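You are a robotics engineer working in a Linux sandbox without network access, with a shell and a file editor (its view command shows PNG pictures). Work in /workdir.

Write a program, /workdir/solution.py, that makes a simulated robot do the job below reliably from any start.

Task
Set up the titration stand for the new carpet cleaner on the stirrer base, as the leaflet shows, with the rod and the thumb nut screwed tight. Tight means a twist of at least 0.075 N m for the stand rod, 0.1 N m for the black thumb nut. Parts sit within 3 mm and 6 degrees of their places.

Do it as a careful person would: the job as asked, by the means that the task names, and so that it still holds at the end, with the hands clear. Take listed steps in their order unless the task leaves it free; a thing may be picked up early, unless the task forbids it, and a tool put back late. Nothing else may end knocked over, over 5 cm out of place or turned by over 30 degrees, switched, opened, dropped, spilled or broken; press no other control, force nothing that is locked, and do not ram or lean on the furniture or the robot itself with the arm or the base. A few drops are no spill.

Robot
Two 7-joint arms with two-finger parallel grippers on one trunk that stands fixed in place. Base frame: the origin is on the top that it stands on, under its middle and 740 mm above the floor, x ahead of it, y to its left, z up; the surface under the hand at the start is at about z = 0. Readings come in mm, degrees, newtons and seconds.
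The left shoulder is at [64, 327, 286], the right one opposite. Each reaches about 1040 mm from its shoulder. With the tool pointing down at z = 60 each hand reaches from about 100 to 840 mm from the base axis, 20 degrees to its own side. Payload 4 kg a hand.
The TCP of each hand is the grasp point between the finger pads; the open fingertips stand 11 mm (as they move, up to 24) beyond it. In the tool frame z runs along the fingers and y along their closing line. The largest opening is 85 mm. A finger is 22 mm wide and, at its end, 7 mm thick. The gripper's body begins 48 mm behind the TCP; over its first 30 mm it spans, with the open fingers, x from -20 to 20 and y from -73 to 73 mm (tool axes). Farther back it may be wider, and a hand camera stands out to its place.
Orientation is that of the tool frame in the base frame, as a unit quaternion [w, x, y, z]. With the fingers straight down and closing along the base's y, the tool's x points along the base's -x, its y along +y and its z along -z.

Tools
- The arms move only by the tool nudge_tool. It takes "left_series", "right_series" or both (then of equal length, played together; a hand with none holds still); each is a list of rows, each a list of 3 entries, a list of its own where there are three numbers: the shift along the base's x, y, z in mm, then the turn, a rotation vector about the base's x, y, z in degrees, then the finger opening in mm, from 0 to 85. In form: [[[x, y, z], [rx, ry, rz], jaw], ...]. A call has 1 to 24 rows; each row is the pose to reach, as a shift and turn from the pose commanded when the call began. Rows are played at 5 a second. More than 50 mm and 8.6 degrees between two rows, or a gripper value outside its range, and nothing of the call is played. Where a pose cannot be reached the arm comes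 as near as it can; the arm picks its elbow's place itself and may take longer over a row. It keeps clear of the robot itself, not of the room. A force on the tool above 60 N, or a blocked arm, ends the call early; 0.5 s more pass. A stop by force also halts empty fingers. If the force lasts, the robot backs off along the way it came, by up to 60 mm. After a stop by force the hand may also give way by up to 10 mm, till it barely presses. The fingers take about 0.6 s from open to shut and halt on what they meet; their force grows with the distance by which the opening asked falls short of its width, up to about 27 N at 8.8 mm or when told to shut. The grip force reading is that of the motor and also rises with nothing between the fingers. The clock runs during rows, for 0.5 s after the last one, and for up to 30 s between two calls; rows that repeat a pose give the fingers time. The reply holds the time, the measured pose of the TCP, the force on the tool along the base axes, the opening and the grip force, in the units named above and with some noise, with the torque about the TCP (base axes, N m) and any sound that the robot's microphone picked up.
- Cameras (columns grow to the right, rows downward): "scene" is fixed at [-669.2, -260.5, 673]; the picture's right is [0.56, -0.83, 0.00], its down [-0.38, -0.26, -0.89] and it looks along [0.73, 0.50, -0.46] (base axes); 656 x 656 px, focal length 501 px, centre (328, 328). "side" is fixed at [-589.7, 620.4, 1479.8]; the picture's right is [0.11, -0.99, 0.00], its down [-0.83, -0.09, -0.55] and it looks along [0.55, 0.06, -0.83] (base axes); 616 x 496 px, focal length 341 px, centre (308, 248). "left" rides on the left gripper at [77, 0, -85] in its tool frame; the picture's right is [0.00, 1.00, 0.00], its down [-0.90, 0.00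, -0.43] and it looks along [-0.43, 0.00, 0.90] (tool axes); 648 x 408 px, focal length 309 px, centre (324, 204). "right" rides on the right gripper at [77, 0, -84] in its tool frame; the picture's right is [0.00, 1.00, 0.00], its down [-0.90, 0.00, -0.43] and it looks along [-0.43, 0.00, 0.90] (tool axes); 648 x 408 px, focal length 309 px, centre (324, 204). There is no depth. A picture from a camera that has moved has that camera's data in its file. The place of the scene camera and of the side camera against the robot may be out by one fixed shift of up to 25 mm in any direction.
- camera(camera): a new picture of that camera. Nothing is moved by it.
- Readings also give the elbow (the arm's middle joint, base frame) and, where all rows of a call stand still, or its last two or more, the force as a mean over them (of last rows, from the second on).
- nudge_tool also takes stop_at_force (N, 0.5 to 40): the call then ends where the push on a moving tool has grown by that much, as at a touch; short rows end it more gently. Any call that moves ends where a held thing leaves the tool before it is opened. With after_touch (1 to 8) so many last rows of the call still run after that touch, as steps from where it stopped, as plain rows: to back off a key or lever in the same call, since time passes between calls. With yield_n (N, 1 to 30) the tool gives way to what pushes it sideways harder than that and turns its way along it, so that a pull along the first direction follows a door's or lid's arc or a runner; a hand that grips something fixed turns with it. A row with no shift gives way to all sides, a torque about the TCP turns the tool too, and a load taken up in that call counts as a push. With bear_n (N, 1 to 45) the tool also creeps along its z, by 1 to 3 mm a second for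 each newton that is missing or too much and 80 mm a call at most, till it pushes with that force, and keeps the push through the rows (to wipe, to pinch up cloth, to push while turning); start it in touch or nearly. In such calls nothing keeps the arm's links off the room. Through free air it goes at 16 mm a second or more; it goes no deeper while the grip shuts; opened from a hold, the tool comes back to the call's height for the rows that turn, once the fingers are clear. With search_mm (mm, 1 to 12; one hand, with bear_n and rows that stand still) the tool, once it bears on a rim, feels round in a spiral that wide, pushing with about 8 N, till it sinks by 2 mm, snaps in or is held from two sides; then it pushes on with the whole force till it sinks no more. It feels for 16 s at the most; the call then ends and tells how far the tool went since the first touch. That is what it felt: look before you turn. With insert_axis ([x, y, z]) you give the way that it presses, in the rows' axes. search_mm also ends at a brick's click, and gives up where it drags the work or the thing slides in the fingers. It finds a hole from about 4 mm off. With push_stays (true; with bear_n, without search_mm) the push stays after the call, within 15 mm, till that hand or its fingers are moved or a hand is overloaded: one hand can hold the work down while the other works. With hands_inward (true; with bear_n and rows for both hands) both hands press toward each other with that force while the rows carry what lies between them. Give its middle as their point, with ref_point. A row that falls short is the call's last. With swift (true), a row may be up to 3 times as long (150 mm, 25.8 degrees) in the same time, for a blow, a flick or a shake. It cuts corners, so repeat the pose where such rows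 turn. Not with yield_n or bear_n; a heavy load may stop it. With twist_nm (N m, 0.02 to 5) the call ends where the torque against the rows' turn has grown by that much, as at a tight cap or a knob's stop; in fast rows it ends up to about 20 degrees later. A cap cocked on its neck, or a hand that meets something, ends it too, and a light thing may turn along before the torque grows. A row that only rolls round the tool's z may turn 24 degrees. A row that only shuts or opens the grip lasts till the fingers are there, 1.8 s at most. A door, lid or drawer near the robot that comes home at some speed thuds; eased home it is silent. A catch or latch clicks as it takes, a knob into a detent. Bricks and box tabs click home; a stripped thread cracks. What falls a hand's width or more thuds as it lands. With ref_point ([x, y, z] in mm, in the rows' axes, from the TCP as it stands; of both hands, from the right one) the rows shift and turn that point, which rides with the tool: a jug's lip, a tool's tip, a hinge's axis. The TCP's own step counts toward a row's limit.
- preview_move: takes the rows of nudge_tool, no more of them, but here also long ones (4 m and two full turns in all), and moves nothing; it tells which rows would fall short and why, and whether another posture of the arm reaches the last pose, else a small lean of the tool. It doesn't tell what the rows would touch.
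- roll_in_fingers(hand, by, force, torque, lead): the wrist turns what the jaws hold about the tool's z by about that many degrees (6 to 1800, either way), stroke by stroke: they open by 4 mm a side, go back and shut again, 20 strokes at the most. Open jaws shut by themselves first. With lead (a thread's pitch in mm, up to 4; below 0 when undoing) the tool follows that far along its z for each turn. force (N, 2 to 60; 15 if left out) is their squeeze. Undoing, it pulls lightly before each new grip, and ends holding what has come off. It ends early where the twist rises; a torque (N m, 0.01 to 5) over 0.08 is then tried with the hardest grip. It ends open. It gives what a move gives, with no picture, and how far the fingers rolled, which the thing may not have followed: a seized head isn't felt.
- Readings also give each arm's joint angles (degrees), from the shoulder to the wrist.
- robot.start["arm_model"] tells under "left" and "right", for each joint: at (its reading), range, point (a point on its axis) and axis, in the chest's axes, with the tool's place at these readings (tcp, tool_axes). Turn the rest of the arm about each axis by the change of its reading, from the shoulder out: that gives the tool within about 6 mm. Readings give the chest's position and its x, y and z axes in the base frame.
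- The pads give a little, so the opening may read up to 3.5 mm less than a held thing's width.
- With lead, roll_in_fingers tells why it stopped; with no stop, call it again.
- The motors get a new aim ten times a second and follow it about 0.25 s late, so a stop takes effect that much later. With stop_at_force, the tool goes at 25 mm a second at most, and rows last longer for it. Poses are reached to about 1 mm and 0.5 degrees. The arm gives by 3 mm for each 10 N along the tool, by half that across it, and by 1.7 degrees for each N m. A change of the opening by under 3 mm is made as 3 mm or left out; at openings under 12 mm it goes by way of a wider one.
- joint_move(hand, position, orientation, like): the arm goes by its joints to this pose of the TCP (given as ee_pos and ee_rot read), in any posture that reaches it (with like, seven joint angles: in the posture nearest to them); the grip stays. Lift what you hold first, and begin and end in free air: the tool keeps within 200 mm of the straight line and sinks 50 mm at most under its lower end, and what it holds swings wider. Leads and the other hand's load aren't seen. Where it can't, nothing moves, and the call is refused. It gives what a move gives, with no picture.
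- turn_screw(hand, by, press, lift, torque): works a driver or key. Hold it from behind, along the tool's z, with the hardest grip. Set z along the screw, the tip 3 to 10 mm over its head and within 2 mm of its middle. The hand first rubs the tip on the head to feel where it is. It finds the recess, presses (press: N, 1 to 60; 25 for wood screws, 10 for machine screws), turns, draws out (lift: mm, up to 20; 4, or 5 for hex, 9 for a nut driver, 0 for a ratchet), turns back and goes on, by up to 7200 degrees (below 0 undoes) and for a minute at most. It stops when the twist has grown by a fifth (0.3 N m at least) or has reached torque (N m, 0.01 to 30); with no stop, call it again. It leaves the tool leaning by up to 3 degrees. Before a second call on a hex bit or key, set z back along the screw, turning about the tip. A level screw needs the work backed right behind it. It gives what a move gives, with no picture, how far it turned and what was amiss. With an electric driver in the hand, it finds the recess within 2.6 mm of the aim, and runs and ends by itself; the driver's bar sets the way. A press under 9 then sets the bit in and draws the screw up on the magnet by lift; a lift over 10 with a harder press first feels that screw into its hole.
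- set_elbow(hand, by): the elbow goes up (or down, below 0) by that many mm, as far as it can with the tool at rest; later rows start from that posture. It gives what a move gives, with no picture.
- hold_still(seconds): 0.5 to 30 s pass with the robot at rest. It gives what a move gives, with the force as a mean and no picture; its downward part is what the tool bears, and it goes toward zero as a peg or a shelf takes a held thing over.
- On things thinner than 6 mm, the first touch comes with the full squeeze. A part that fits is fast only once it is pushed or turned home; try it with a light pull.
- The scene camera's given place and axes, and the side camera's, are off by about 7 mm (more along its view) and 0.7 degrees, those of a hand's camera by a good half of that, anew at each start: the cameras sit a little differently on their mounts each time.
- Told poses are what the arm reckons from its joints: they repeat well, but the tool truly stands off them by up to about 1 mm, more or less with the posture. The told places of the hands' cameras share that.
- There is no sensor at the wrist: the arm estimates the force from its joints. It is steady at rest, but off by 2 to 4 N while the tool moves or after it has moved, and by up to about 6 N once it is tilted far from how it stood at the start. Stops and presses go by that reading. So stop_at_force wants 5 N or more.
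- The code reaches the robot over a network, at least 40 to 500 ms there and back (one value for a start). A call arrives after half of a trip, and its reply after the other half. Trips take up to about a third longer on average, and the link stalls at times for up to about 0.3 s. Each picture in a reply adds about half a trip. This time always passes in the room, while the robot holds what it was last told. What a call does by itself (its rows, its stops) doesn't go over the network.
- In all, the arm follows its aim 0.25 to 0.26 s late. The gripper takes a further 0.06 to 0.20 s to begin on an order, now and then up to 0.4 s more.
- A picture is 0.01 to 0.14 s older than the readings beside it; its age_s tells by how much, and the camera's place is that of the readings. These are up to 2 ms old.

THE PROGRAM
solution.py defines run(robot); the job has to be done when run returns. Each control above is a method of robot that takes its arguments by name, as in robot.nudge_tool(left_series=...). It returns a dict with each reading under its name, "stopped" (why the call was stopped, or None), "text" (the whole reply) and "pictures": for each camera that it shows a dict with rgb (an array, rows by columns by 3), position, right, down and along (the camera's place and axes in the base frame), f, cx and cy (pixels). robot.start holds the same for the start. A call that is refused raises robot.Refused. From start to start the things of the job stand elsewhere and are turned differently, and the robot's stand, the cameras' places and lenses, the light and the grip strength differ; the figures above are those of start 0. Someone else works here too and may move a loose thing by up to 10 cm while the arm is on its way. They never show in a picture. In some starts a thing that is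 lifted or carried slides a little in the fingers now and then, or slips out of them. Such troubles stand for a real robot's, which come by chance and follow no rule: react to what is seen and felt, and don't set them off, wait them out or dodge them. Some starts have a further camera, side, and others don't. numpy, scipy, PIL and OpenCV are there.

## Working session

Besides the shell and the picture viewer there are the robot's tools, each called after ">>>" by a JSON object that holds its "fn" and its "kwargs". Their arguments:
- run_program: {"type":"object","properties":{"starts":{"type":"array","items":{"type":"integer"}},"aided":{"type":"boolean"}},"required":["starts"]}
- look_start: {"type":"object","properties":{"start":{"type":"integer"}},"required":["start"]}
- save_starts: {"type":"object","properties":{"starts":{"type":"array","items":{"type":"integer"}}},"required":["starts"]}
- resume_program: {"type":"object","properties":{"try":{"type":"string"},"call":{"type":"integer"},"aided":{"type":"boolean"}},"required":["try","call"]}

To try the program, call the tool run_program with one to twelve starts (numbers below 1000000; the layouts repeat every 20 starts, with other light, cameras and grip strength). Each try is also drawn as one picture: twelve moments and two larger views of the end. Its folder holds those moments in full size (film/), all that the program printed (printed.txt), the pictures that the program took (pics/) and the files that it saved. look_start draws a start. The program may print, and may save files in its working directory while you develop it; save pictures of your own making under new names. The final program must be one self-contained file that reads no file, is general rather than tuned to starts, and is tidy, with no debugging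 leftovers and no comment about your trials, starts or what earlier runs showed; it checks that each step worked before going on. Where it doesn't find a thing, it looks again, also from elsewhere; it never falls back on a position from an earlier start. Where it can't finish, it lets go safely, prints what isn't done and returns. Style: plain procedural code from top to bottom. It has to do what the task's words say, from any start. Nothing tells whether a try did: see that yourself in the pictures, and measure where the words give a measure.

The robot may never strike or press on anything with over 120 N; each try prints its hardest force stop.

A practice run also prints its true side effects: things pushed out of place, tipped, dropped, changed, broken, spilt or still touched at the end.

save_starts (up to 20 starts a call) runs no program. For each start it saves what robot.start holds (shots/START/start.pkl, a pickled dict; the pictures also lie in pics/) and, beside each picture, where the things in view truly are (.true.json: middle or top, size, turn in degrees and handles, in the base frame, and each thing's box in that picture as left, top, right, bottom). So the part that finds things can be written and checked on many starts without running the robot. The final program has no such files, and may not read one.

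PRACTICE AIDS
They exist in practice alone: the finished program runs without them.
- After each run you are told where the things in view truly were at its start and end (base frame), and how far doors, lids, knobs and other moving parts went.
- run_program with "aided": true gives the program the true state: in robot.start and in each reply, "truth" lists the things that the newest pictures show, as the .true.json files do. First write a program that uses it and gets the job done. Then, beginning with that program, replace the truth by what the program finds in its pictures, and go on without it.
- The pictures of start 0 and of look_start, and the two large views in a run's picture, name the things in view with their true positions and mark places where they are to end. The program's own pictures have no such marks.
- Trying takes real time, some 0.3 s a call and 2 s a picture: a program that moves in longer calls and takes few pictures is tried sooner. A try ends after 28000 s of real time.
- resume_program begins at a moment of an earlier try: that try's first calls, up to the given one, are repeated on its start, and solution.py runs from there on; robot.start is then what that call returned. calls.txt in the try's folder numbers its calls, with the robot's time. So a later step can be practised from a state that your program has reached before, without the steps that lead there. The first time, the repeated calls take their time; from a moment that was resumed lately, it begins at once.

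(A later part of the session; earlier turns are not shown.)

```bash
cd /workdir; cat dev/src/55_looks* dev/src/60_sight*
```

```text
# ---------------------------------------------------------------- how the things look

def rim(solid, level=1):
    """The closed line round a solid's top (level 1) or bottom (level -1)."""
    pose, half, corner, _ = solid
    angles = np.radians(np.arange(2.5, 363, 5))
    out = np.c_[np.cos(angles), np.sin(angles)]
    return apply(pose, np.c_[np.sign(out) * (half[:2] - corner) + out * corner, np.full(len(out), level * half[2])])


def circle(radius, z, x=0.0, y=0.0):
    return rim(cylinder(radius, z, z, x, y))


def row(x, y, z, count=8):
    """Points on a line; each coordinate is one value or a pair for the two ends."""
    return np.stack([np.linspace(*np.resize(value, 2), count) for value in (x, y, z)], -1)


def arc(radius, z, first, last, bulge=0.0):
    """Points on an arc round the z axis, which may bulge out into a spout on the x axis."""
    angles = np.arange(first, last + 1, 2.5)
    radius = radius + bulge * np.clip(1 - np.abs(angles) / 21, 0, 1)
    return np.c_[radius * np.cos(np.radians(angles)), radius * np.sin(np.radians(angles)), np.full(len(angles), z)]


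# Brightness, red over green and blue over green (logarithms, against the table's), and how far each may stray.
COLOURS = {
    "table": ((0, 0, 0), (0.6, 0.1, 0.08)),
    "white": ((0.85, 0.18, 0.07), (0.35, 0.14, 0.18)),
    "grey": ((0.35, 0.16, 0.13), (0.3, 0.1, 0.1)),
    "plain": ((0.3, 0.17, 0.07), (1.5, 0.2, 0.2)),
    "dark": ((-0.65, 0.19, 0.11), (0.65, 0.11, 0.12)),
    "red": ((-0.1, 0.95, -0.07), (0.7, 0.42, 0.3)),
    "orange": ((0, 0.75, -0.65), (0.7, 0.3, 0.35)),
    "yellow": ((0.4, 0.3, -0.85), (0.6, 0.25, 0.55)),
    "green": ((0.1, -0.62, -0.4), (0.7, 0.4, 0.28)),
    "blue": ((0, -0.19, 0.33), (0.7, 0.18, 0.17)),
    "navy": ((-0.3, 0.1, 0.65), (0.7, 0.2, 0.35)),
}


def vial_look(colour):
    return dict(spots=[(colour, 1, circle(7, 66)), (colour, -0.5, circle(17, 66))], fallen=(90, colour, 55, 64),
                mark=[("plain", weight, arc(12.5, z, first, last)) for z in (24, 28, 32)
                      for weight, first, last in ((1.4, -160, -20), (-2.2, -20, 200))])


# For each thing: spots where a colour is expected (weight above 0) or ruled out (below 0), all points of
# a spot at one height; edges besides those of its solids; and solids, where it looks unlike its shape.
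# A round part may have a mark, spots that tell how it is turned about its axis; fallen gives the angle
# at which it lies on the table, and a colour with the stretch of the axis that has it.
LOOKS = {
    "stand": dict(
        spots=[("white", 0.25, rim(box(140, 170, DECK, DECK, corner=70))), ("dark", 0.25, circle(32.3, 57, y=RING_Y)),
               ("yellow", 0.3, circle(15.3, 60, CUP_X, CUP_Y)), ("green", 0.3, circle(15.3, 60, -CUP_X, CUP_Y))],
        solids=[box(159.3, 189.1, 4.3, 44.1), cylinder(35, 46, 57, y=RING_Y, wall=5.4), cylinder(2.95, 46, 148.8, y=29.1),
                cylinder(17.35, 46, 60.8, CUP_X, CUP_Y, wall=4.1), cylinder(17.35, 46, 60.8, -CUP_X, CUP_Y, wall=4.1)],
        lines=[circle(29.6, 57, y=RING_Y), circle(13.2, 60.8, CUP_X, CUP_Y), circle(13.2, 60.8, -CUP_X, CUP_Y)]),
    "rack": dict(
        spots=[("grey", 0.25, row((-120, 120), y, RACK_TOP, 16)) for y in (-15, 15)]
        + [("blue", 0.25, circle(12, 120)), ("navy", 0.2, circle(4, 115, 50)), ("orange", 0.2, circle(3, 115, 100))],
        solids=[box(260, 40, 86, RACK_TOP), RACK[1]]),
    "leaflet": dict(
        spots=[("white", 0.5, row((-205, 205), 11, 10)), ("white", -0.4, row((-205, 205), -4, 10))]
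        + [("white", weight, row(x, (25, 45), 50)) for x, weight in ((-218, -0.2), (-202, 0.25), (202, 0.25), (218, -0.2))],
        solids=[], lines=list(apply(turn(0, -27.0), [row(-210, 0, (0, 297)), row(210, 0, (0, 297)), row((-210, 210), 0, 0)]))),
    "stand rod": dict(
        spots=[("table", weight, circle(radius, z)) for z in (30, 150) for weight, radius in ((-0.5, 3), (0.6, 14))],
        fallen=(90, "plain", 5, 150)),
    "long red spacer": dict(
        spots=[("red", 0.7, circle(9.3, 81)), ("red", 0.3, circle(4, 40)), ("red", -0.5, circle(17, 81))],
        lines=[circle(6.6, 81.3)], fallen=(90, "red", 5, 76)),
    "beaker": dict(
        spots=[("glint", 1, circle(29.9, 80)), ("glint", 0.5, circle(26, 2)),
               ("glint", -0.6, circle(37, 80)), ("glint", -0.6, circle(23, 80))],
        solids=[], lines=[arc(29.9, 80.3, -180, 180, 4.7), circle(26.1, 2)], fallen=(88, "plain", 5, 76),
        mark=[("glint", 1, arc(29.9, 80.3, -12.5, 12.5, 4.7)), ("glint", -1, arc(29.9, 80.3, -12.5, 12.5))]),
    "stir bar": dict(
        spots=[("white", 1, row((-11, 11), 0, 5)), ("white", -1, rim(box(42, 19, 5, 5, corner=9.5)))],
        solids=[], lines=[np.c_[[15.2, 9.5, -9.5, -15.2, -15.2, -9.5, 9.5, 15.2, 15.2],
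                                [0.9, 2.8, 2.8, 0.9, -0.9, -2.8, -2.8, -0.9, 0.9], np.full(9, 4.0)]]),
    "electrode head": dict(
        spots=[("white", 1, rim(box(50, 127, 20, 20))), ("white", -0.6, rim(box(70, 147, 20, 20))),
               ("white", -0.15, circle(3, 20, 0, 51.6)), ("white", -0.15, circle(7.5, 20, -14.3, -47))],
        lines=[circle(radius, 20.3, x, y) for radius, x, y in (
            (6.4, 0, 51.6), (3.3, 0, 10.5), (7.8, 0, -20.5), (10.1, -14.3, -47), (6.3, 15.6, -47.55))]),
    "temperature probe": dict(fallen=(90, "orange", 86, 116)),
    "pH electrode": dict(fallen=(88, "navy", 89, 119)),
    "short black spacer": dict(
        spots=[("dark", 0.7, circle(8, 49)), ("dark", 0.3, circle(6, 15)), ("dark", -0.7, circle(16.5, 49))],
        lines=[circle(6.6, 49)], fallen=(90, "dark", 5, 44)),
    "burette": dict(fallen=(92, "green", 40, 52), mark=[("green", 1, row(0, (10, 17), 44.5)), ("green", -1, row(0, (21, 24), 44.5))]),
    "burette arm": dict(
        spots=[("white", 1, rim(box(23, 95, 12, 12))), ("white", -0.6, rim(box(40, 112, 12, 12))),
               ("white", -0.2, circle(3, 12, 0, 36)), ("white", -0.2, circle(3, 12, 0, -36))],
        lines=[circle(7.35, 12, 0, 36), circle(7.35, 12, 0, -36)]),
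    "thumb nut": dict(
        spots=[("dark", 1, circle(11, 20)), ("dark", -0.8, circle(20, 20))],
        solids=[cylinder(14.9, 6, 20.2), cylinder(10.5, 0, 6)], lines=[circle(3.5, 20.2)], fallen=(90, "dark", 4, 16)),
    "funnel": dict(
        solids=[cylinder(18.2, 38.6, 48.1), cylinder(3, 0, 18)], lines=[circle(16.5, 48.1)], fallen=(67, "blue", 15, 42)),
    "yellow vial": vial_look("yellow"),
    "green vial": vial_look("green"),
}
MOUNT_FREEDOM = (3, 3, 5, 0.4, 0.4, 0.4)
FLAT = (8, 8, 0, 0, 0, 8)
WIDE, NARROW = (9, 6, 4, 2.5, 1.5), (4, 3, 2, 1.5)
SURE = 0.3


# ---------------------------------------------------------------- fitting outlines to pictures

def spaced(line, pitch):
    """Evenly spaced points on a polyline, with its direction at each (x, y, z, dx, dy, dz)."""
    run = np.r_[0, np.cumsum(np.linalg.norm(np.diff(line, axis=0), axis=1))]
    count = int(np.clip(run[-1] / pitch + 0.37, 4, 100))
    before, after = (np.stack([np.interp((np.arange(count) + share) * run[-1] / count, run, axis) for axis in line.T], -1)
                     for share in (0.49, 0.51))
    return np.c_[(before + after) / 2, unit(after - before)]


def outline(name, eye):
    """Points on the edges of a thing that can show to an eye, in the thing's frame."""
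    look = LOOKS[name]
    lines = list(look.get("lines", []))
    for solid in look.get("solids", SHAPES[name]):
        top, bottom = rim(solid), rim(solid, -1)
        sideways = np.cross(solid[0][:3, 2], solid[0][:3, 3] - eye)
        spread = unit(top - eye) @ sideways
        lines += [top, bottom] + [np.array([top[i], bottom[i]]) for i in (spread.argmin(), spread.argmax())]
    return np.vstack([spaced(line, min(2.0, np.ptp(line, axis=0).max() / 5)) for line in lines])


def take_picture(hand):
    state["last"] = state["robot"].camera(camera=hand); keep(hand); return view_of(hand, state["last"]["pictures"][hand])  # dev
    return view_of(hand, state["robot"].camera(camera=hand)["pictures"][hand])


def view_of(hand, picture):
    pose = at(*picture["position"])
    pose[:3, :3] = Rotation.from_matrix(np.array([picture["right"], picture["down"], picture["along"]]).T).as_matrix()
    tool = measured(hand)
    balls = np.vstack([PALM[:11], fingers(max(opening_of(hand), 0))])
    screens = arm_solids(hand, joints_of(hand))[:2] + arm_solids(other(hand), joints_of(other(hand)))
    return dict(hand=hand, pose=pose, tool=tool, focal=picture["f"], centre=np.array([picture["cx"], picture["cy"]]) - 0.5,
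                image=cv2.GaussianBlur(picture["rgb"].astype(np.float32), (0, 0), 0.7),
                balls=np.c_[apply(tool, balls[:, :3]), balls[:, 3]], screens=screens)


def camera_pose(view, mount=None):
    """Where a picture was taken from. The mount is how far the camera sits off its told place."""
    arm = state[view["hand"]]
    return at(*arm["shift"]) @ view["pose"] @ offset(arm["mount"] if mount is None else mount)


def project(view, points, mount=None):
    local = apply(np.linalg.inv(camera_pose(view, mount)), points)
    return view["centre"] + view["focal"] * local[..., :2] / np.maximum(local[..., 2:], 1e-3)


def sample(image, pixels):
    """The picture's values at a two-dimensional array of pixels."""
    return cv2.remap(image, pixels.astype(np.float32), None, cv2.INTER_LINEAR, borderMode=cv2.BORDER_REPLICATE)


def in_sight(view, points, solids):
    """Which points lie in the picture and are hidden neither by the solids nor by the robot."""
    eye = camera_pose(view)[:3, 3]
    seen = np.all(np.abs(project(view, points) - view["centre"]) < view["centre"] - 4, axis=-1)
    rays = eye - points
    gaps = view["balls"][:, :3] - eye
    along = np.clip(-unit(rays) @ gaps.T, 0, np.linalg.norm(rays, axis=1, keepdims=True) - 4)
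    aside = (gaps ** 2).sum(-1) + along ** 2 + 2 * along * (unit(rays) @ gaps.T)
    seen &= np.all(aside > (view["balls"][:, 3] + 2.5) ** 2, axis=1)
    for solid in solids + view["screens"]:
        pose, half = solid[:2]
        start, way = (points - pose[:3, 3]) @ pose[:3, :3], rays @ pose[:3, :3] + 1e-9
        ends = (-half - start) / way, (half - start) / way
        enter, leave = np.minimum(*ends).max(1).clip(0), np.maximum(*ends).min(1).clip(None, 1)
        hit = seen & (enter < leave)
        if hit.any():
            passing = points[hit] + rays[hit] * np.linspace(enter[hit], leave[hit], 11)[..., None]
            seen[hit] = distance(passing, [solid]).min(0) > -0.25
    return seen


def screens_for(name):
    """The solids that can hide a thing: glass does not."""
    return obstacles(without=[name, "beaker"])


def find_edges(view, pixels, normals, reach, line_width):
    """Where the picture has an edge (or a bright line) along each normal, and how marked it is."""
    lag = 2 if line_width is None else int(round(2 * line_width))
    steps = np.arange(-int(2 * reach) - 1 - lag, int(2 * reach) + 2 + lag) / 2
    along = normals[:, None, ::-1] * [1, -1]
    profile = sum(sample(view["image"], pixels[:, None] + normals[:, None] * steps[:, None] + along * side)
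                  for side in (-1, 0, 1)) / 3
    before, middle, after = profile[:, :-2 * lag], profile[:, lag:-lag], profile[:, 2 * lag:]
    if line_width is None:
        strength = np.linalg.norm(after - before, axis=-1)
    else:
        strength = (middle - (before + after) / 2 - np.abs(after - before) / 4).mean(-1) * 2
    steps = steps[lag + 1:-lag - 1]
    before, middle, after = strength[:, :-2], strength[:, 1:-1], strength[:, 2:]
    peaks = np.where((middle >= before) & (middle > after), middle.clip(0), 0)
    best = np.arange(len(pixels)), (np.sqrt(peaks) * np.exp(-0.5 * (steps / reach) ** 2)).argmax(1)
    fine = (before - after)[best] / np.minimum((before + after - 2 * middle)[best], -1e-6) / 4
    return steps[best[1]] + fine.clip(-0.25, 0.25), peaks[best] / (2.5 + 0.05 * profile.mean((1, 2)))


def level_frame(name, pose):
    """A level frame in a thing: its own if it stands, one along its axis if it lies."""
    if not is_lying(pose):
        return np.eye(4)
    return np.linalg.inv(pose) @ at(*apply(pose, [0, 0, height_of(name) / 2]), np.degrees(np.arctan2(pose[1, 2], pose[0, 2])))


def fit(name, pose, views, freedom, reaches=WIDE, about=None, calibrate=False):
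    """Move a thing until its outline lies on the pictures' edges.

    The freedom tells how far it may be off along and about the axes of a frame in the thing; the
    reaches, in pixels, how far edges are sought in each round. Gives the pose and the share of the
    visible outline that the pictures bear out (nan if it is hidden). Calibrating fits the mount too.
    """
    solids, about = screens_for(name), level_frame(name, pose) if about is None else about
    arm = state[views[0]["hand"]]
    spread = np.r_[freedom, MOUNT_FREEDOM if calibrate else []]
    change = np.r_[np.zeros(6), arm["mount"] if calibrate else []]
    free = np.nonzero(spread)[0]

    def pose_for(trial):
        return pose @ about @ offset(trial) @ np.linalg.inv(about)

    def pixels_of(view, points, trial):
        return project(view, apply(pose_for(trial), points), trial[6:] if calibrate else None)

    for reach in reaches:
        now, rows, misses, weights = pose_for(change), [], [], []
        for view in views:
            eye = apply(np.linalg.inv(now), camera_pose(view)[:3, 3])
            points = outline(name, eye)
            own = [] if name == "beaker" else placed(now, LOOKS[name].get("solids", SHAPES[name]))
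            points = points[in_sight(view, apply(now, points[:, :3]), solids + own)]
            if len(points) < 16:
                continue
            pixels = pixels_of(view, points[:, :3], change)
            normals = unit(pixels_of(view, points[:, :3] + 0.1 * points[:, 3:], change) - pixels)[:, ::-1] * [1, -1]
            width = 1.5 + view["focal"] / np.linalg.norm(eye - [0, 0, 60]) if name == "beaker" else None
            miss, strength = find_edges(view, pixels, normals, reach, width)
            rows.append(np.stack([((pixels_of(view, points[:, :3], change + 0.01 * step) - pixels) * normals).sum(1) / 0.01
                                  for step in np.eye(len(change))[free]], -1))
            misses.append(miss)
            weights.append(np.clip(strength - 0.7, 0, 1))
        if not rows:
            return pose, np.nan
        rows, misses, weights = np.vstack(rows), np.concatenate(misses), np.concatenate(weights)
        step = np.zeros(len(free))
        for _ in range(8):
            trust = weights / (1 + ((misses - rows @ step) / (reach / 4)) ** 2)
            step = np.linalg.solve(rows.T * trust @ rows + np.diag(spread[free] ** -2.0),
                                   rows.T * trust @ misses - change[free] / spread[free] ** 2)
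        change[free] += step
        if calibrate:
            arm["mount"] = change[6:].copy()
    state["res"] = misses - rows @ step, weights  # dev
    return pose_for(change), np.sum(weights * (np.abs(misses - rows @ step) < 1.2)) / (len(weights) + 8)
```

```bash
cd /workdir; cat dev/src/65_search* dev/src/70_survey*
```

```text
# ---------------------------------------------------------------- searching pictures

def likeness(view, colour):
    """How much each pixel looks like a colour, from 0 to 1. A glint is a thin bright line."""
    logs = np.log(view["image"] + 6)
    tints = cv2.transform(logs, np.array([[1 / 3, 1 / 3, 1 / 3], [1, -1, 0], [0, -1, 1]]))
    if colour == "glint":
        ground = cv2.morphologyEx(tints[..., 0], cv2.MORPH_OPEN, np.ones((7, 7)))
        return np.clip((tints[..., 0] - ground - 0.03) / 0.13, 0, 1)
    few = tints[::4, ::4].reshape(-1, 3)
    greenish = few[np.argsort(np.abs(few[:, 1] + few[:, 2] + 0.33))[:max(300, np.sum(np.abs(few[:, 1] + few[:, 2] + 0.33) < 0.12))]]
    middle, stray = np.array(COLOURS[colour])
    away = cv2.transform(tints, np.c_[np.diag(1 / stray), -(np.median(greenish, 0) + middle) / stray])
    return np.exp(-cv2.transform(away * away, np.ones((1, 3))) ** 2)


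def evidence(views, colour, points, weights):
    """How much the pictures show a colour at an array of points, with a weight for each picture and point."""
    total = sum(weight * sample(likeness(view, colour), project(view, points))
                for view, weight in zip(views, weights) if weight.any())
    return total / (sum(weights) + 0.1)


def candidates(name, spots, views, centre, reach, count):
    """The places on the table, within reach of a point, where the pictures' colours suit a thing's spots best."""
    cell = 2.5 if name in PARTS else 4.0
    size = max(np.abs(points[:, :2]).max() for _, _, points in spots)
    steps = np.arange(-reach - size, reach + size, cell)
    grid = np.stack(np.meshgrid(steps + centre[0], steps + centre[1], [0.0]), -1)[:, :, 0]
    coarse, solids = grid[2::4, 2::4] + spots[0][2][0] * UP, screens_for(name)
    weights = [cv2.resize(in_sight(view, coarse.reshape(-1, 3), solids).reshape(coarse.shape[:2]).astype(np.float32),
                          grid.shape[:2]) for view in views]
    if not any(weight.any() for weight in weights):
        return []
    unseen = 0.1 / (sum(weights) + 0.1)
    maps = [weight * (evidence(views, colour, grid + points[0] * UP, weights) + unseen * (weight < 0))
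            for colour, weight, points in spots]
    marks = [spaced(points, max(cell, size / 6))[:, :3] for _, _, points in spots]
    is_round = all(np.ptp(np.linalg.norm(points[:, :2], axis=1)) < 0.1 for _, _, points in spots)
    best, best_yaw = np.full(grid.shape[:2], -1.0), np.zeros(grid.shape[:2])
    for yaw in np.arange(0, 360, 360 if is_round else min(15, 250 / size)):
        score = np.zeros(grid.shape[:2], np.float32)
        for values, points in zip(maps, marks):
            shifts = np.rint(apply(turn(2, yaw), points) / cell).astype(int)
            score += sum(np.roll(values, (-y, -x), (0, 1)) for x, y, _ in shifts) / len(shifts)
        best_yaw[score > best] = yaw
        best = np.maximum(best, score)
    best[np.abs(grid - centre)[..., :2].max(-1) > reach] = -1
    found = []
    for _ in range(count):
        peak = np.unravel_index(best.argmax(), best.shape)
        found.append((best[peak], at(*grid[peak], best_yaw[peak])))
        best[np.linalg.norm(grid - grid[peak], axis=-1) < 15] = -1
    return found


def turned_to_mark(name, pose, views):
    """A round part's pose, turned about its axis to where the pictures show its spout, tap or label."""
    poses, score = pose @ turn(2, np.arange(0.0, 360, 2)), 0
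    solids = screens_for(name) + ([] if name == "beaker" else placed(pose, [s for s in SHAPES[name] if s[2]]))
    for colour, weight, points in LOOKS[name]["mark"]:
        points = apply(poses, points)
        weights = [in_sight(view, points.reshape(-1, 3), solids).reshape(len(poses), -1) for view in views]
        score = score + weight * evidence(views, colour, points, weights).mean(1)
    return poses[score.argmax()]


def on_table(name, pose):
    """The pose, raised or lowered until the part rests on the table."""
    rims = np.vstack([rim(solid, level) for solid in SHAPES[name] if solid[2] for level in (1, -1)])
    return raised(pose, -apply(pose, rims)[:, 2].min())


def fallen_look(name):
    """A round part's pose as it lies along the x axis, and the spots that it then shows."""
    lean, colour, first, last = LOOKS[name]["fallen"]
    length, width = height_of(name), 2 * max(solid[2] for solid in SHAPES[name])
    rest = on_table(name, turn(1, lean) @ at(z=-length / 2))
    level = apply(rest, [0, 0, length / 2])[2]
    return rest, [(colour, 0.5, row((first - length / 2, last - length / 2), 0, level)),
                  ("table", -0.5, row((3 - length / 2, length / 2 - 3), 0, level)),
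                  ("table", 0.6, rim(box(length + 14, width + 14, level, level)))]


def find(name, views, centre, reach, fallen=False):
    """Search the pictures for a thing on the table, and note its pose. Tells whether it was found."""
    world.pop(name, None)
    rests = [(np.eye(4), LOOKS[name]["spots"])] if "spots" in LOOKS[name] else []
    best = SURE
    for rest, spots in rests + ([fallen_look(name)] if fallen and "fallen" in LOOKS[name] else []):
        for score, place in candidates(name, spots, views, centre, reach, 3):
            for pose in [place @ rest, place @ turn(2, 180.0) @ rest][:1 + is_lying(rest)]:
                pose, support = fit(name, pose, views, FLAT)
                if "mark" in LOOKS[name]:
                    pose = turned_to_mark(name, pose, views)
                if is_lying(rest):
                    pose = on_table(name, fit(name, pose, views, (2, 2, 1.5, 0, 2, 2), NARROW)[0])
                pose, support = fit(name, pose, views, FLAT, NARROW)
                note("    find", name, "lying" * bool(is_lying(rest)), "%.2f %.2f" % (score, support), miss(name, pose))  # dev
                if score * support > best:
                    best, world[name] = score * support, pose
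    return name in world


# ---------------------------------------------------------------- looking round

# Bearings and distances from each shoulder, from which the hand cameras cover the table.
FAN = {"left": [(-15, 290), (15, 290), (45, 290), (30, 580), (7, 580), (-16, 580), (-40, 580), (-72, 330)],
       "right": [(-20, 330), (10, 330), (40, 330), (75, 250), (55, 540), (25, 580)]}
AHEAD = np.array([400.0, 100.0, 0.0])
# Loose parts in the order of the search: those that are found rule out places for the less marked ones.
LOOSE = ["electrode head", "burette arm", "long red spacer", "yellow vial", "green vial", "short black spacer",
         "thumb nut", "beaker", "stir bar"]


def look_from(hand, pose):
    """A list with the picture from a tool pose; it is empty where the hand cannot safely get there."""
    if clearance(pose, hand_balls(hand), surroundings(hand)) < 30:
        return []
    try:
        travel(hand, pose)
    except Trouble:
        return []
    return [take_picture(hand)]


def look_at(hand, target, span, elevation, roll):
    """Look at a point from a distance; with no roll, the camera looks away from the shoulder."""
    pose = at(*target, bearing_to(hand, at(*target)) + 180 + roll) @ turn(1, elevation - 64.5) @ DOWN
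    return look_from(hand, pose @ at(*(span * np.array([0.43, 0, -0.903]) - CAMERA)))


def sweep_table(swing_by=0.0, lean=25.0):
    views = []
    for hand in HANDS:
        park(other(hand))
        for bearing, out in FAN[hand]:
            views += look_from(hand, near_shoulder(hand, bearing + swing_by, out, 350 if out > 500 else 380, lean))
    return views


def find_stand():
    views = []
    for hand, bearing, out in (("left", -45, 290), ("left", -20, 290), ("left", -60, 400), ("right", 40, 330)):
        views += look_from(hand, near_shoulder(hand, bearing, out, 380, 25))
        if views and find("stand", views[-1:], AHEAD, 500):
            return views
    raise Trouble("the stirrer base was not found")


def calibrate(views):
    """Fit each camera's mount to its pictures of the stand, and make both arms agree on the stand's place."""
    fitted = {}
    for hand in HANDS:
        own = [view for view in views if view["hand"] == hand]
        if own:
            pose, support = fit("stand", world["stand"], own, (8, 8, 0.5, 0, 0, 8), (14, 10, 7, 5, 3, 2, 1.5, 1.5),
                                calibrate=True)
            note("calibrate", hand, len(own), "%.2f" % support, miss("stand", pose), state[hand]["mount"])  # dev
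            if support > 0.5:
                fitted[hand] = pose
            else:
                state[hand]["mount"] = np.zeros(6)
    if fitted:
        mean = np.mean(list(fitted.values()), axis=0)
        world["stand"] = at(*mean[:2, 3], 0, heading(mean))
    for hand, pose in fitted.items():
        change = world["stand"][:3, 3] - pose[:3, 3]
        state[hand]["shift"] = state[hand]["shift"] + change
        state[hand]["aim"] = at(*change) @ state[hand]["aim"]
    return len(fitted) == 2


def find_all(names, views):
    """Find things all over the table, with more pictures from elsewhere where some are missing."""
    for swing_by, lean in ((12, 10), (-10, 35), (None, None)):
        names = [name for name in names if not find(name, views, apply(world["stand"], [-100, 0, 0]), 520)]
        if not names:
            return
        if lean:
            views += sweep_table(swing_by, lean)
    raise Trouble("not found: " + ", ".join(names))


def find_furniture(views):
    find_all(["rack", "leaflet"], views)
    for name, part in PARTS.items():
        if "slot" in part:
            world[name] = world["rack"] @ part["slot"]
    state["clutter"] = CLUTTER


def survey():
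    for hand in HANDS:
        draw_in(hand)
    views = find_stand() + sweep_table()
    calibrate(views)
    find_furniture(views)
    close_views = []
    for hand in HANDS[::-1]:
        park(other(hand))
        for roll, elevation, span in ((-135, 70, 270), (-70, 60, 270), (0, 88, 250), (0, 55, 270), (70, 60, 270), (135, 70, 270)):
            close_views += look_at(hand, apply(world["stand"], [0, 0, DECK]), span, elevation, roll)
    if not calibrate(views + close_views):
        raise Trouble("the stirrer base could not be measured")
    find_furniture(views)
    find_all(LOOSE, views)


def recognise(name, pose, views, freedom=FLAT):
    """Whether the pictures show a part at about this pose; if so, note where it is exactly."""
    pose, support = fit(name, pose, views, freedom)
    note("    recognise", name, "%.2f" % support, miss(name, pose))  # dev
    if support > LOOKS[name].get("sure", 0.52):
        world[name] = pose
    return support > LOOKS[name].get("sure", 0.52)


def look_for(name, centre):
    """Find a part that is not where it was thought to be: first close by, then all over the table."""
    world.pop(name, None)
    known = [seat_of(name)] + ([world["rack"] @ PARTS[name]["slot"]] if "slot" in PARTS[name] else [])
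    for hand in sorted(HANDS, key=lambda hand: np.linalg.norm(centre - SHOULDER[hand])):
        park(other(hand))
        views = []
        for roll, elevation, span in ((0, 70, 330), (-80, 70, 330), (80, 70, 330), (0, 88, 400), (180, 75, 400)):
            more = look_at(hand, centre * [1, 1, 0], span, elevation, roll)
            views += more
            if more and (any(recognise(name, pose, views) for pose in known)
                         or (name in LOOSE and find(name, views, centre * [1, 1, 0], 160))):
                return
    if name not in LOOSE:
        raise Trouble(f"the {name} was not found")
    find_all([name], sweep_table())


def lose(name):
    """A thing is not where it was thought to be: forget its place, so that it is looked for."""
    state["lost"][name] = world.pop(name)[:3, 3]
    raise Trouble(f"the {name} is not where it was")


def check_surroundings(name, view):
    """Make sure that a part and its neighbours are still where the grip was planned for."""
    before = world[name]
    for thing in LOOSE:
        if thing != name and thing in world and thing not in seated and apart(world[thing], before)[0] < 150:
            if fit(thing, world[thing], [view], FLAT)[1] < 0.2:
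                lose(thing)
    if not recognise(name, before, [view], FLAT if "same" in PARTS[name] else (8, 8, 0, 0, 0, 0)):
        lose(name)
    if max(apart(world[name], before)) > 5:
        raise Trouble(f"the {name} has shifted")


def check_stand(view):
    """Measure the stand afresh from where the hand is; what is on it goes along."""
    before = world["stand"]
    pose, support = fit("stand", before, [view], (1, 1, 0, 0, 0, 0.5), NARROW)
    note("    stand %.2f" % support, (np.linalg.inv(before) @ pose)[:2, 3], "%.2f" % heading(np.linalg.inv(before) @ pose))  # dev
    if support > 0.45:
        for name in ["stand"] + seated:
            world[name] = pose @ np.linalg.inv(before) @ world[name]
    if "electrode head" in seated:
        recognise("electrode head", world["electrode head"], [view], (0.5, 0.5, 0, 0, 0, 0.5))
```

```bash
cd /workdir; cat dev/src/80_job* dev/src/82_screw* dev/src/84_bar* dev/src/86_run* dev/src/90_dev*
```

```text
# ---------------------------------------------------------------- handling the parts

# Sideways steps that are tried in turn when a part catches on a rim.
PECKS = [np.zeros(2)] + [radius * np.array([np.cos(angle), np.sin(angle)])
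                         for radius, first in ((0.6, 0), (1.2, 30), (1.9, 0)) for angle in np.radians(np.arange(first, 360, 60))]


def is_empty(hand):
    return opening_of(hand) < 4.5


def check_hold(hand, freedom=(0, 0.5, 3, 0, 0, 0)):
    """Check that the hand still has its part, and measure how far that has slid in the fingers. Gives the picture."""
    name, hold = state[hand]["load"]
    if is_empty(hand):
        raise Trouble(f"the {name} slipped out")
    view, grip = take_picture(hand), np.linalg.inv(hold)
    about = at(*grip[:3, 3], np.degrees(np.arctan2(-grip[0, 1], grip[1, 1])))
    best, pose = 0.35, view["tool"] @ hold
    for slid in (0, 7, 14, 21) if freedom[2] else (0,):
        fitted, support = fit(name, raised(view["tool"] @ hold, -slid), [view],
                              np.add(freedom, [0, 0, 0, 0, 0, 2 * ("same" in PARTS[name])]), WIDE, about)
        if support > best + 0.07 * (slid > 0) and name != "stir bar":
            best, pose = support, fitted
    note("    hold", name, "%.2f" % best, "op", opening_of(hand), (np.linalg.inv(view["tool"] @ hold @ about) @ pose @ about)[:3, 3], miss(name, pose))  # dev
    state[hand]["load"] = name, np.linalg.inv(view["tool"]) @ pose
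    view["screens"] += placed(pose, SHAPES[name])
    return view


def pick(name, plan):
    hand, width = plan["hand"], PARTS[name]["width"]
    note("plan", name, hand, "tilt", plan["tilt"], "cost %.1f" % plan["cost"], plan["point"], plan["opening"], np.array(plan["swivels"]))  # dev
    park(other(hand))
    set_jaw(hand, plan["opening"], hold=0)
    travel(hand, raised(world[name] @ plan["grip"], plan["above"]), plan["swivels"][0])
    check_surroundings(name, take_picture(hand))
    slide(hand, raised(world[name] @ plan["grip"], plan["low"]))
    check_surroundings(name, take_picture(hand))
    grasp = world[name] @ plan["grip"]
    slide(hand, raised(grasp, plan["low"]))
    if slide(hand, grasp, step=10, force=10):
        raise Trouble(f"the fingers met something at the {name}")
    set_jaw(hand, 0.0, hold=2)
    if abs(opening_of(hand) - width + 1) > 4:
        set_jaw(hand, plan["opening"])
        raise Trouble(f"the fingers did not close on the {name}")
    state[hand]["origin"] = world.pop(name), plan
    state[hand]["load"] = name, np.linalg.inv(measured(hand)) @ state[hand]["origin"][0]
    if name in seated:
        seated.remove(name)
    check_hold(hand, (0, 2, 0, 0, 0, 0))
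    slide(hand, raised(grasp, plan["lift"]), step=20)
    check_hold(hand)


def lower(hand, goal, slack):
    """Lower the held part to within the slack of its goal, feeling sideways where it catches on a rim."""
    centre, aside, level, tries = np.zeros(2), np.zeros(2), np.inf, 0
    while True:
        tool = at(*aside) @ goal @ np.linalg.inv(state[hand]["load"][1])
        slide(hand, raised(tool, state[hand]["aim"][2, 3] - tool[2, 3]))
        slide(hand, raised(tool, -3), step=2, force=7)
        short = measured(hand)[2, 3] - tool[2, 3]
        note("    down %.1f" % short, aside, measured(hand)[:2, 3] - tool[:2, 3], state["readings"][hand + "_ft_force"], state["readings"]["stopped"])  # dev
        if short < slack:
            return short
        rise(hand, 4)
        if short < level - 4:
            centre, level, tries = aside, short, 0
            check_hold(hand)
        if tries == len(PECKS):
            raise Trouble(f"the {state[hand]['load'][0]} does not go down")
        aside, tries = centre + PECKS[tries], tries + 1


def let_go(hand, pose, height):
    """Open the fingers and rise, leaving the part at this pose."""
    name = state[hand]["load"][0]
    for spare in (-3, 0.2, 4) if name == "stir bar" else (8,):
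        set_jaw(hand, PARTS[name]["width"] + spare)
    state[hand]["load"], world[name] = None, pose
    rise(hand, height)


def put(name, plan, place=None):
    """Carry the held part to a place on the table or, with none, to its seat."""
    hand, drop = plan["hand"], BAR_DROP if name == "stir bar" and place is None else 0.0

    def goal():
        return (seat_of(name) if place is None else place) @ turn(2, plan["turn"])

    def over_goal(height):
        return raised(goal() @ np.linalg.inv(state[hand]["load"][1]), drop + height)

    travel(hand, over_goal(plan["hover"]), plan["swivels"][1])
    view = check_hold(hand)
    if place is None:
        check_stand(view)
    slide(hand, over_goal(plan["hover"]))
    if drop:
        if slide(hand, over_goal(0), step=10, force=8):
            raise Trouble("the fingers met the beaker")
        short = 0.0
    else:
        short = lower(hand, goal(), PARTS[name].get("screw", (0, 4.5))[1])
    let_go(hand, raised(goal(), short if "screw" in PARTS[name] else 0), plan["hover"])
    note("SEAT", name, miss(name, world[name]))  # dev
    if drop:
        look_into_beaker(hand)
    elif not recognise(name, world[name], [take_picture(hand)], (3, 3, 0, 0, 0, 4 if "same" in PARTS[name] else 0)):
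        note("UNSEEN", name)  # dev


def put_back(hand):
    """Set what the hand holds down where it came from."""
    name, hold = state[hand]["load"]
    origin, plan = state[hand]["origin"]
    travel(hand, raised(origin @ np.linalg.inv(hold), plan["lift"] + 15), plan["swivels"][0])
    tool = origin @ np.linalg.inv(hold)
    slide(hand, raised(tool, -3), step=2, force=7)
    let_go(hand, origin, plan["lift"])


# ---------------------------------------------------------------- screwing

STROKE = 150.0      # how far the wrist rolls at a time


def screw(name):
    """Turn a part that stands on its thread down until it is tight."""
    part, seat = PARTS[name], seat_of(name)
    opening = part["width"] + 10
    grips = seat @ np.array([[grip_on(name, part["grips"][0], yaw - roll, 0.0) for roll in np.arange(0.0, STROKE + 1, 15)]
                             for yaw in YAWS])
    costs, choices = stroke_costs(name, grips, opening, 70, obstacles(without=[name]), [])[0], []
    for hand in HANDS:
        smooth = np.abs(np.diff(postures(hand, grips)[:, :, 0, 6], axis=1)).max(-1) < 30
        total = np.where(smooth, costs[hand].mean(-1) + costs[hand].max(-1), np.inf)
        choices.append((total.min(), hand, total.argmin()))
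    cost, hand, best = min(choices)
    note("screw", name, hand, cost)  # dev
    if not np.isfinite(cost):
        raise Trouble(f"no hand can turn the {name}")
    park(other(hand))
    set_jaw(hand, opening, hold=0)
    travel(hand, raised(grips[best, 0], 75), 0.0)
    for _ in range(40):
        height = max(world[name][2, 3] - seat[2, 3], -1.0)
        if slide(hand, raised(grips[best, 0], height), opening, step=10, force=10 if measured(hand)[2, 3] > grips[best, 0, 2, 3] + 20 else None):
            raise Trouble(f"the fingers met something at the {name}")
        reply = state["readings"] = state["robot"].roll_in_fingers(hand=hand, by=STROKE, force=15, torque=part["screw"][0], lead=1.0)
        state[hand]["aim"] = measured(hand)
        world[name] = raised(world[name], -reply["fingers rolled"] / 360)
        if reply["stopped"]:
            break
    note("  screwed", name, "%.1f" % (world[name][2, 3] - seat[2, 3]), reply["stopped"], reply["fingers rolled"], reply[hand + "_ft_torque"])  # dev
    rise(hand, 70)
    if "torque asked for" not in str(reply["stopped"]) or world[name][2, 3] > seat[2, 3] + 2.5:
        raise Trouble(f"the {name} did not come tight on its seat")
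    world[name] = seat


# ---------------------------------------------------------------- the stir bar in the beaker

PROBE = "temperature probe"
FLOOR_RADIUS = 24.5     # how far from the beaker's middle the probe's tip may go
# Where the probe's tip can touch the bar, and the way that it pushes there, in the bar's frame.
PUSHES = [(np.array(point) * side, np.array(way) * side) for side in (1, -1) for point, way in
          [((along, -6, 0), (0, 1, 0)) for along in (-10, -5, 0, 5, 10)] + [((-16.5, 0, 0), (1, 0, 0))]]


def best_bar_pose(view, poses):
    """Of many poses, the one in which the bar is most evenly brighter than what is round it, and its score."""
    edge = np.vstack([spaced(LOOKS["stir bar"]["lines"][0], 1.5), [[15.2, 0, 4, 0, 1, 0], [-15.2, 0, 4, 0, -1, 0]] * 3])
    brightness, inward = np.log(view["image"].mean(-1) + 6), np.cross(UP, edge[:, 3:])
    inner, outer = (sample(brightness, project(view, apply(poses, edge[:, :3] + side * inward))) for side in (0.8, -0.8))
    scores = np.tanh((inner - outer) / 0.08).mean(-1)
    return poses[scores.argmax()], scores.max()


def poses_round(pose, reach, pitch, swing, angle):
    """A grid of poses, shifted and turned from a pose."""
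    steps = np.arange(-reach, reach + pitch / 2, pitch)
    shifts = np.array([at(x, y) for x in steps for y in steps])
    return (pose @ shifts[:, None] @ turn(2, np.arange(-swing, swing, angle))).reshape(-1, 4, 4)


def look_into_beaker(hand):
    """Find the stir bar from straight over the beaker; where a reflection hides it, from a little aside."""
    aim = state[hand]["aim"]
    for aside in ((0, 0), (20, 0), (-10, 18), (-10, -18)):
        pose = at(*(seat_of("stir bar")[:3, 3] - apply(aim, CAMERA))[:2] + aside) @ aim
        while clearance(pose, hand_balls(hand), obstacles()) < 12:
            pose = raised(pose, 10)
        travel(hand, pose)
        view = check_hold(hand) if state[hand]["load"] else take_picture(hand)
        check_stand(view)
        seat = seat_of("stir bar")
        poses = poses_round(seat, 22, 1, 90, 6)
        inside = np.linalg.norm(apply(poses, row((-13, 13), 0, 0, 2)) - seat[:3, 3], axis=-1).max(-1) < FLOOR_RADIUS
        pose, score = best_bar_pose(view, poses_round(best_bar_pose(view, poses[inside])[0], 1, 0.25, 5, 0.5))
        note("  in beaker %.2f" % score, (np.linalg.inv(seat) @ pose)[:2, 3], "%.0f" % heading(np.linalg.inv(seat) @ pose), miss("stir bar", pose))  # dev
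        if score > 0.65:
            world["stir bar"] = pose
            return
    lose("stir bar")


def bar_error(bar):
    """How far the bar is off its seat: the distance and the angle."""
    bar = np.linalg.inv(seat_of("stir bar")) @ bar
    return np.linalg.norm(bar[:2, 3]), abs(wrapped(2 * heading(bar))) / 2


def bar_is_centred():
    off, askew = bar_error(world["stir bar"])
    return off < 1.9 and askew < 3.8


def best_push():
    """Start and end of the push that brings the bar nearest to its seat; an off-centre push also turns it.

    Where the bar lies at the wall, the tip comes down on its sloping flank and wedges it away.
    """
    bar, centre, best = world["stir bar"], seat_of("stir bar")[:3, 3], (np.inf, None, None)
    own_seat = apply(world["stand"], PARTS[PROBE]["seat"][:3, 3] * [1, 1, 0]) + centre * UP
    for point, way in PUSHES:
        gaps = [gap for gap in np.arange(3.5, -2.6, -1) if np.linalg.norm(apply(bar, point - way * gap) - centre) < FLOOR_RADIUS]
        lever = np.cross(point, way)[2]
        for length in np.arange(0.5, 8.1, 0.5) if gaps else []:
            ends = apply(bar, [point - way * gaps[0], point + way * length])
            share = length / (100 + lever ** 2)
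            off, askew = bar_error(bar @ at(*(100 * share * way), np.degrees(lever * share)))
            cost = np.hypot(off, askew / 3) + max(0.0, 1.5 - gaps[0]) + 2 * (np.linalg.norm(ends - own_seat, axis=1).min() < 4)
            if cost < best[0]:
                best = cost, *ends
    note("  push", *[apply(np.linalg.inv(bar), p) for p in best[1:]], "%.1f" % best[0])  # dev
    return best[1:]


def centre_bar():
    """The fingers cannot reach the beaker's floor: where the bar has rolled aside, nudge it with the steel probe."""
    goal = raised(seat_of("stir bar"), 2.0)
    plan = None if bar_is_centred() else plan_move(PROBE, goal, None, "stir bar")
    if plan is None:
        return
    hand = plan["hand"]

    def tool_for(tip, height=0.0):
        return at(*(tip - goal[:3, 3])[:2], height) @ goal @ turn(2, plan["turn"]) @ np.linalg.inv(state[hand]["load"][1])

    pick(PROBE, plan)
    travel(hand, tool_for(goal[:3, 3], 105), plan["swivels"][1])
    look_into_beaker(hand)
    for _ in range(20):
        if bar_is_centred():
            break
        start, end = best_push()
        travel(hand, tool_for(start, 105), plan["swivels"][1])
        check_hold(hand)
        slide(hand, tool_for(start, 105))
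        if slide(hand, tool_for(start), step=4, force=7):
            note("  touched %.1f" % (measured(hand)[2, 3] - tool_for(start)[2, 3]), state["readings"][hand + "_ft_force"])  # dev
            rise(hand, 1.5)
        height = state[hand]["aim"][2, 3] - tool_for(start)[2, 3]
        if height < 4.5:
            slide(hand, tool_for(end, height), step=1.0, force=7)
            slide(hand, tool_for(end + unit(start - end), height))
        rise(hand, 105 - height)
        look_into_beaker(hand)
    put_back(hand)


# ---------------------------------------------------------------- the job

def recover():
    """After trouble: bring the hands up and free them, and find the parts that went astray."""
    for hand in HANDS:
        name, hold = state[hand]["load"] or (None, None)
        if name and is_empty(hand):
            state["lost"][name], state[hand]["load"] = (measured(hand) @ hold)[:3, 3], None
        column = state[hand]["aim"]
        while clearance(column, hand_balls(hand), obstacles() + TABLE) < 30 and column[2, 3] < 420:
            column = raised(column, 10)
        if column[2, 3] > state[hand]["aim"][2, 3]:
            slide(hand, column, step=10, force=20)
        if state[hand]["load"]:
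            put_back(hand)
    for name in list(state["lost"]):
        look_for(name, state["lost"][name])
        del state["lost"][name]


def is_on_seat(name):
    off = (np.linalg.inv(seat_of(name)) @ world[name])[:3, 3]
    askew = apart(world[name], turned_like(name, seat_of(name), world[name]))[1]
    if name == "stir bar":
        return np.linalg.norm(off) < FLOOR_RADIUS
    return np.linalg.norm(off[:2]) < 3 and off[2] < PARTS[name].get("screw", (0, 3))[1] and askew < 5


def install(name):
    """Bring one part to its seat, starting over after any trouble."""
    troubled = False
    for _ in range(8):
        try:
            if troubled:
                recover()
                troubled = False
            if not is_on_seat(name):
                plan = plan_to_seat(name)
                mover, plan, place = (name, plan, None) if plan else plan_making_way(name)
                pick(mover, plan)
                put(mover, plan, place)
            if is_on_seat(name):
                if name not in seated:
                    seated.append(name)
                if "screw" in PARTS[name]:
                    screw(name)
                if name == "stir bar":
                    centre_bar()
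                return
        except Trouble as trouble:
            print(f"{name}: {trouble}")
            note("TROUBLE", name, trouble)  # dev
            troubled = True
    raise Trouble(f"the {name} could not be set up")


def run(robot):
    world.clear()
    seated.clear()
    state.update(robot=robot, readings=robot.start, clutter=285.0, lost={})
    for hand in HANDS:
        state[hand] = dict(jaw=85.0, load=None, mount=np.zeros(6), shift=np.zeros(3))
        state[hand]["aim"] = measured(hand)
    to_do = list(PARTS)
    try:
        survey()
        while to_do:
            install(to_do[0])
            to_do.pop(0)
    except Trouble as trouble:
        print(f"Stopped: {trouble}. Not done: {', '.join(to_do)}.")
        note("STOPPED", trouble)  # dev
    try:
        state["lost"].clear()
        recover()
        for hand in HANDS:
            park(hand)
    except Trouble as trouble:
        print(f"The hands could not be drawn back: {trouble}.")
    report()  # dev
    if not to_do:
        print("The titration stand is set up.")


# ---------------------------------------------------------------- development only
import pickle, sys, time
TRUE = {'titration beaker':'beaker','large stir bar':'stir bar','long red spacer':'long red spacer','short black spacer':'short black spacer','electrode head':'electrode head','plug-head pH electrode':'pH electrode','temperature probe':'temperature probe','short burette':'burette','burette arm':'burette arm','burette funnel':'funnel','green cleaner vial':'green vial','yellow cleaner vial':'yellow vial','stand rod':'stand rod','black thumb nut':'thumb nut','leaflet':'leaflet','titration stirrer base':'stand'}
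np.set_printoptions(precision=1, suppress=True, linewidth=200)
SEEN = {}
def note(*a):
    with open('log.txt', 'a') as f: print('%6.1f' % state['readings']['time_s'], *a, file=f)
def keep(hand):
    r = state['last']
    for t in r.get('truth') or []:
        if t['name'] in TRUE and 'centre' in t:
            n = TRUE[t['name']]
            SEEN[n] = at(t['centre'][0], t['centre'][1], t['foot_top_z'][0], t['yaw']) @ at(y={'stand': 6.5, 'burette': -4.5, 'leaflet': -96.5}.get(n, 0)), t['tilt']
    if 'stand' in SEEN: SEEN['rack'] = SEEN['stand'][0] @ at(250, 40), 0
    f = sys._getframe(2)
    m = dict(hand=hand, tag='%s:%s' % (f.f_code.co_name, f.f_locals.get('name', '')), caller=f.f_back.f_code.co_name, pic=r['pictures'][hand], truth=r.get('truth'), tool=at(*-state[hand]['shift']) @ measured(hand), opening=opening_of(hand), joints={h: joints_of(h) for h in HANDS}, load=state[hand]['load'], world=dict(world), seated=list(seated), t=state['readings']['time_s'], cal={h: (state[h]['mount'].copy(), state[h]['shift'].copy()) for h in HANDS})
    with open('meta.pkl', 'ab') as f: pickle.dump(m, f)
def miss(name, pose):
    if name not in SEEN: return ''
    return 'err %s yaw %.0f tilt %s' % (pose[:3, 3] - SEEN[name][0][:3, 3], wrapped(heading(pose) - heading(SEEN[name][0])), SEEN[name][1])
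def report():
    note('END cpu %.0f' % time.process_time())
def EXP(): return False
```

```bash
cd /workdir; cat /tmp/w/b1.py /tmp/w/d2.py /tmp/t9.py; cat dev/data.py; ls runs | tail -30
```

```text
import sys; sys.path.insert(0,'/workdir/dev')
from off import *; from data import *
M=load(); M.note=lambda *a:None; M.miss=lambda *a:''
def setup(m):
    M.world.clear(); M.world.update(m['world']); M.seated[:]=m['seated']
    M.state.update(clutter=85)
    for h in M.HANDS: M.state[h]=dict(mount=m['cal'][h][0],shift=m['cal'][h][1],load=m['load'] if h==m['hand'] else None,jaw=m['opening'])
    from scipy.spatial.transform import Rotation
    x,y,z,w=Rotation.from_matrix(m['tool'][:3,:3]).as_quat()
    R={m['hand']+'_ee_pos':m['tool'][:3,3],m['hand']+'_ee_rot':[w,x,y,z],m['hand']+'_opening':m['opening']}
    for h in M.HANDS: R[h+'_joint angles']=m['joints'][h]
    M.state['readings']=R
    v=M.view_of(m['hand'],m['pic'])
    return v
def bar_views():
    for run in ['025_start2','025_start5','025_start16','025_start19']:
        for m in metas(run):
            if m['tag'].startswith('look_into') or m['caller']=='look_into_beaker':
                yield run,m
if __name__=='__main__':
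    ims=[];cnt={}
    for run,m in bar_views():
        cnt[run]=cnt.get(run,0)+1
        if cnt[run] not in (1,2,5,9,12): continue
        v=setup(m); c=M.project(v,M.seat_of('stir bar')[:3,3]); x,y=int(c[0]),int(c[1])
        im=m['pic']['rgb'][max(0,y-60):y+60,x-60:x+60]
        ims.append(lab(cv2.resize(im,None,fx=3,fy=3,interpolation=cv2.INTER_CUBIC),'%s %d h%.0f'%(run,cnt[run],M.camera_pose(v)[2,3])))
    print(cnt); tile(ims,W=1850)
import sys; sys.path.insert(0,'/tmp/w')
from d1 import *
import pv,time
ims=[]
def nt(*a): LOG.append(' '.join(str(x) for x in a[2:4]))
M.note=nt
for run in ['026_start%d'%int(i) for i in sys.argv[1:]]:
    for name,ms in drops(run).items():
        ts=[tr(m,name) for m in ms if tr(m,name)]
        if not ts: continue
        t=ts[-1]; vs=[]
        for m in ms: v=setup(m); v['m']=m; vs.append(v)
        LOG=[]; t0=time.time()
        ok=M.find(name,vs,np.array(t['centre'])*[1,1,0]+[30,-20,0],160,True)
        r=''
        if ok:
            p=M.world[name]; c=M.apply(p,[0,4.5*(name=='burette'),M.height_of(name)/2])
            r='err %s tilt %.1f'%(c-t['centre'],np.degrees(np.arccos(p[2,2])))
            if t['tilt']>20: ims.append(pv.draw(M,vs[-1],name,p,s=2,t=name))
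        print(run[4:],name,len(vs),'tilt',t['tilt'],ok,r,LOG,'%.1fs'%(time.time()-t0),flush=True)
pickle.dump(ims,open('/tmp/w/ims%s.pkl'%sys.argv[1],'wb'))
import sys; sys.path.insert(0,'/workdir/dev')
from pv import *
M=load(); M.note=print
for r in RUNS[:20][int(sys.argv[1])::2]:
    setup(M); M.seated.clear(); M.world.update(tw(M,sv(r))); o=[]; t=time.time()
    for n in M.PARTS:
        p=M.plan_to_seat(n)
        if p is None:
            try:
                mv,q,place=M.plan_making_way(n); M.world[mv]=place@M.turn(2,q['turn']); o.append('[WAY %s %.0f]'%(mv,q['cost'])); p=M.plan_to_seat(n)
            except M.Trouble: pass
        o.append('%s:%s'%(n.split()[-1][:4],'%s%.0f/%d%s%s'%(p['hand'][0],p['cost'],p['tilt'],'y%d'%p['point'][0] if p['point'][0] else '','n' if p['opening']<M.PARTS[n]['width']+10 else '') if p else 'NONE'))
        M.world[n]=M.seat_of(n); M.seated.append(n)
    print(r[9:],*o,'%.0fs'%(time.time()-t),flush=True)
import pickle,glob,numpy as np,cv2
RUNS=['017_start%d'%i for i in range(10)]+['021_start%d'%i for i in (10,11,12,13,14,15,16,17,18,19,21,23)]
def metas(run):
    out=[]
    with open('/workdir/runs/%s/meta.pkl'%run,'rb') as f:
        while True:
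            try: out.append(pickle.load(f))
            except EOFError: return out
def tile(ims,path='/workdir/dev/m.png',W=1950):
    x=y=h=0;pos=[]
    for im in ims:
        if x+im.shape[1]>W and x>0: x=0;y+=h;h=0
        pos.append((x,y));x+=im.shape[1]+2;h=max(h,im.shape[0]+2)
    C=np.zeros((y+h,max(p[0]+im.shape[1] for p,im in zip(pos,ims)),3),np.uint8)
    for (x,y),im in zip(pos,ims): C[y:y+im.shape[0],x:x+im.shape[1]]=im
    cv2.imwrite(path,C[:,:,::-1])
def lab(im,t):
    im=np.ascontiguousarray(im); cv2.putText(im,t,(3,12),cv2.FONT_HERSHEY_SIMPLEX,.42,(255,255,0),1,cv2.LINE_AA); return im
020_start5
021_start10
021_start11
021_start12
021_start13
021_start14
021_start15
021_start16
021_start17
021_start18
021_start19
021_start21
021_start23
022_start1
022_start11
022_start5
023_start1
023_start2
023_start5
024_start1
024_start2
024_start5
025_start16
025_start19
025_start2
025_start5
026_start0
026_start2
026_start5
026_start8
```

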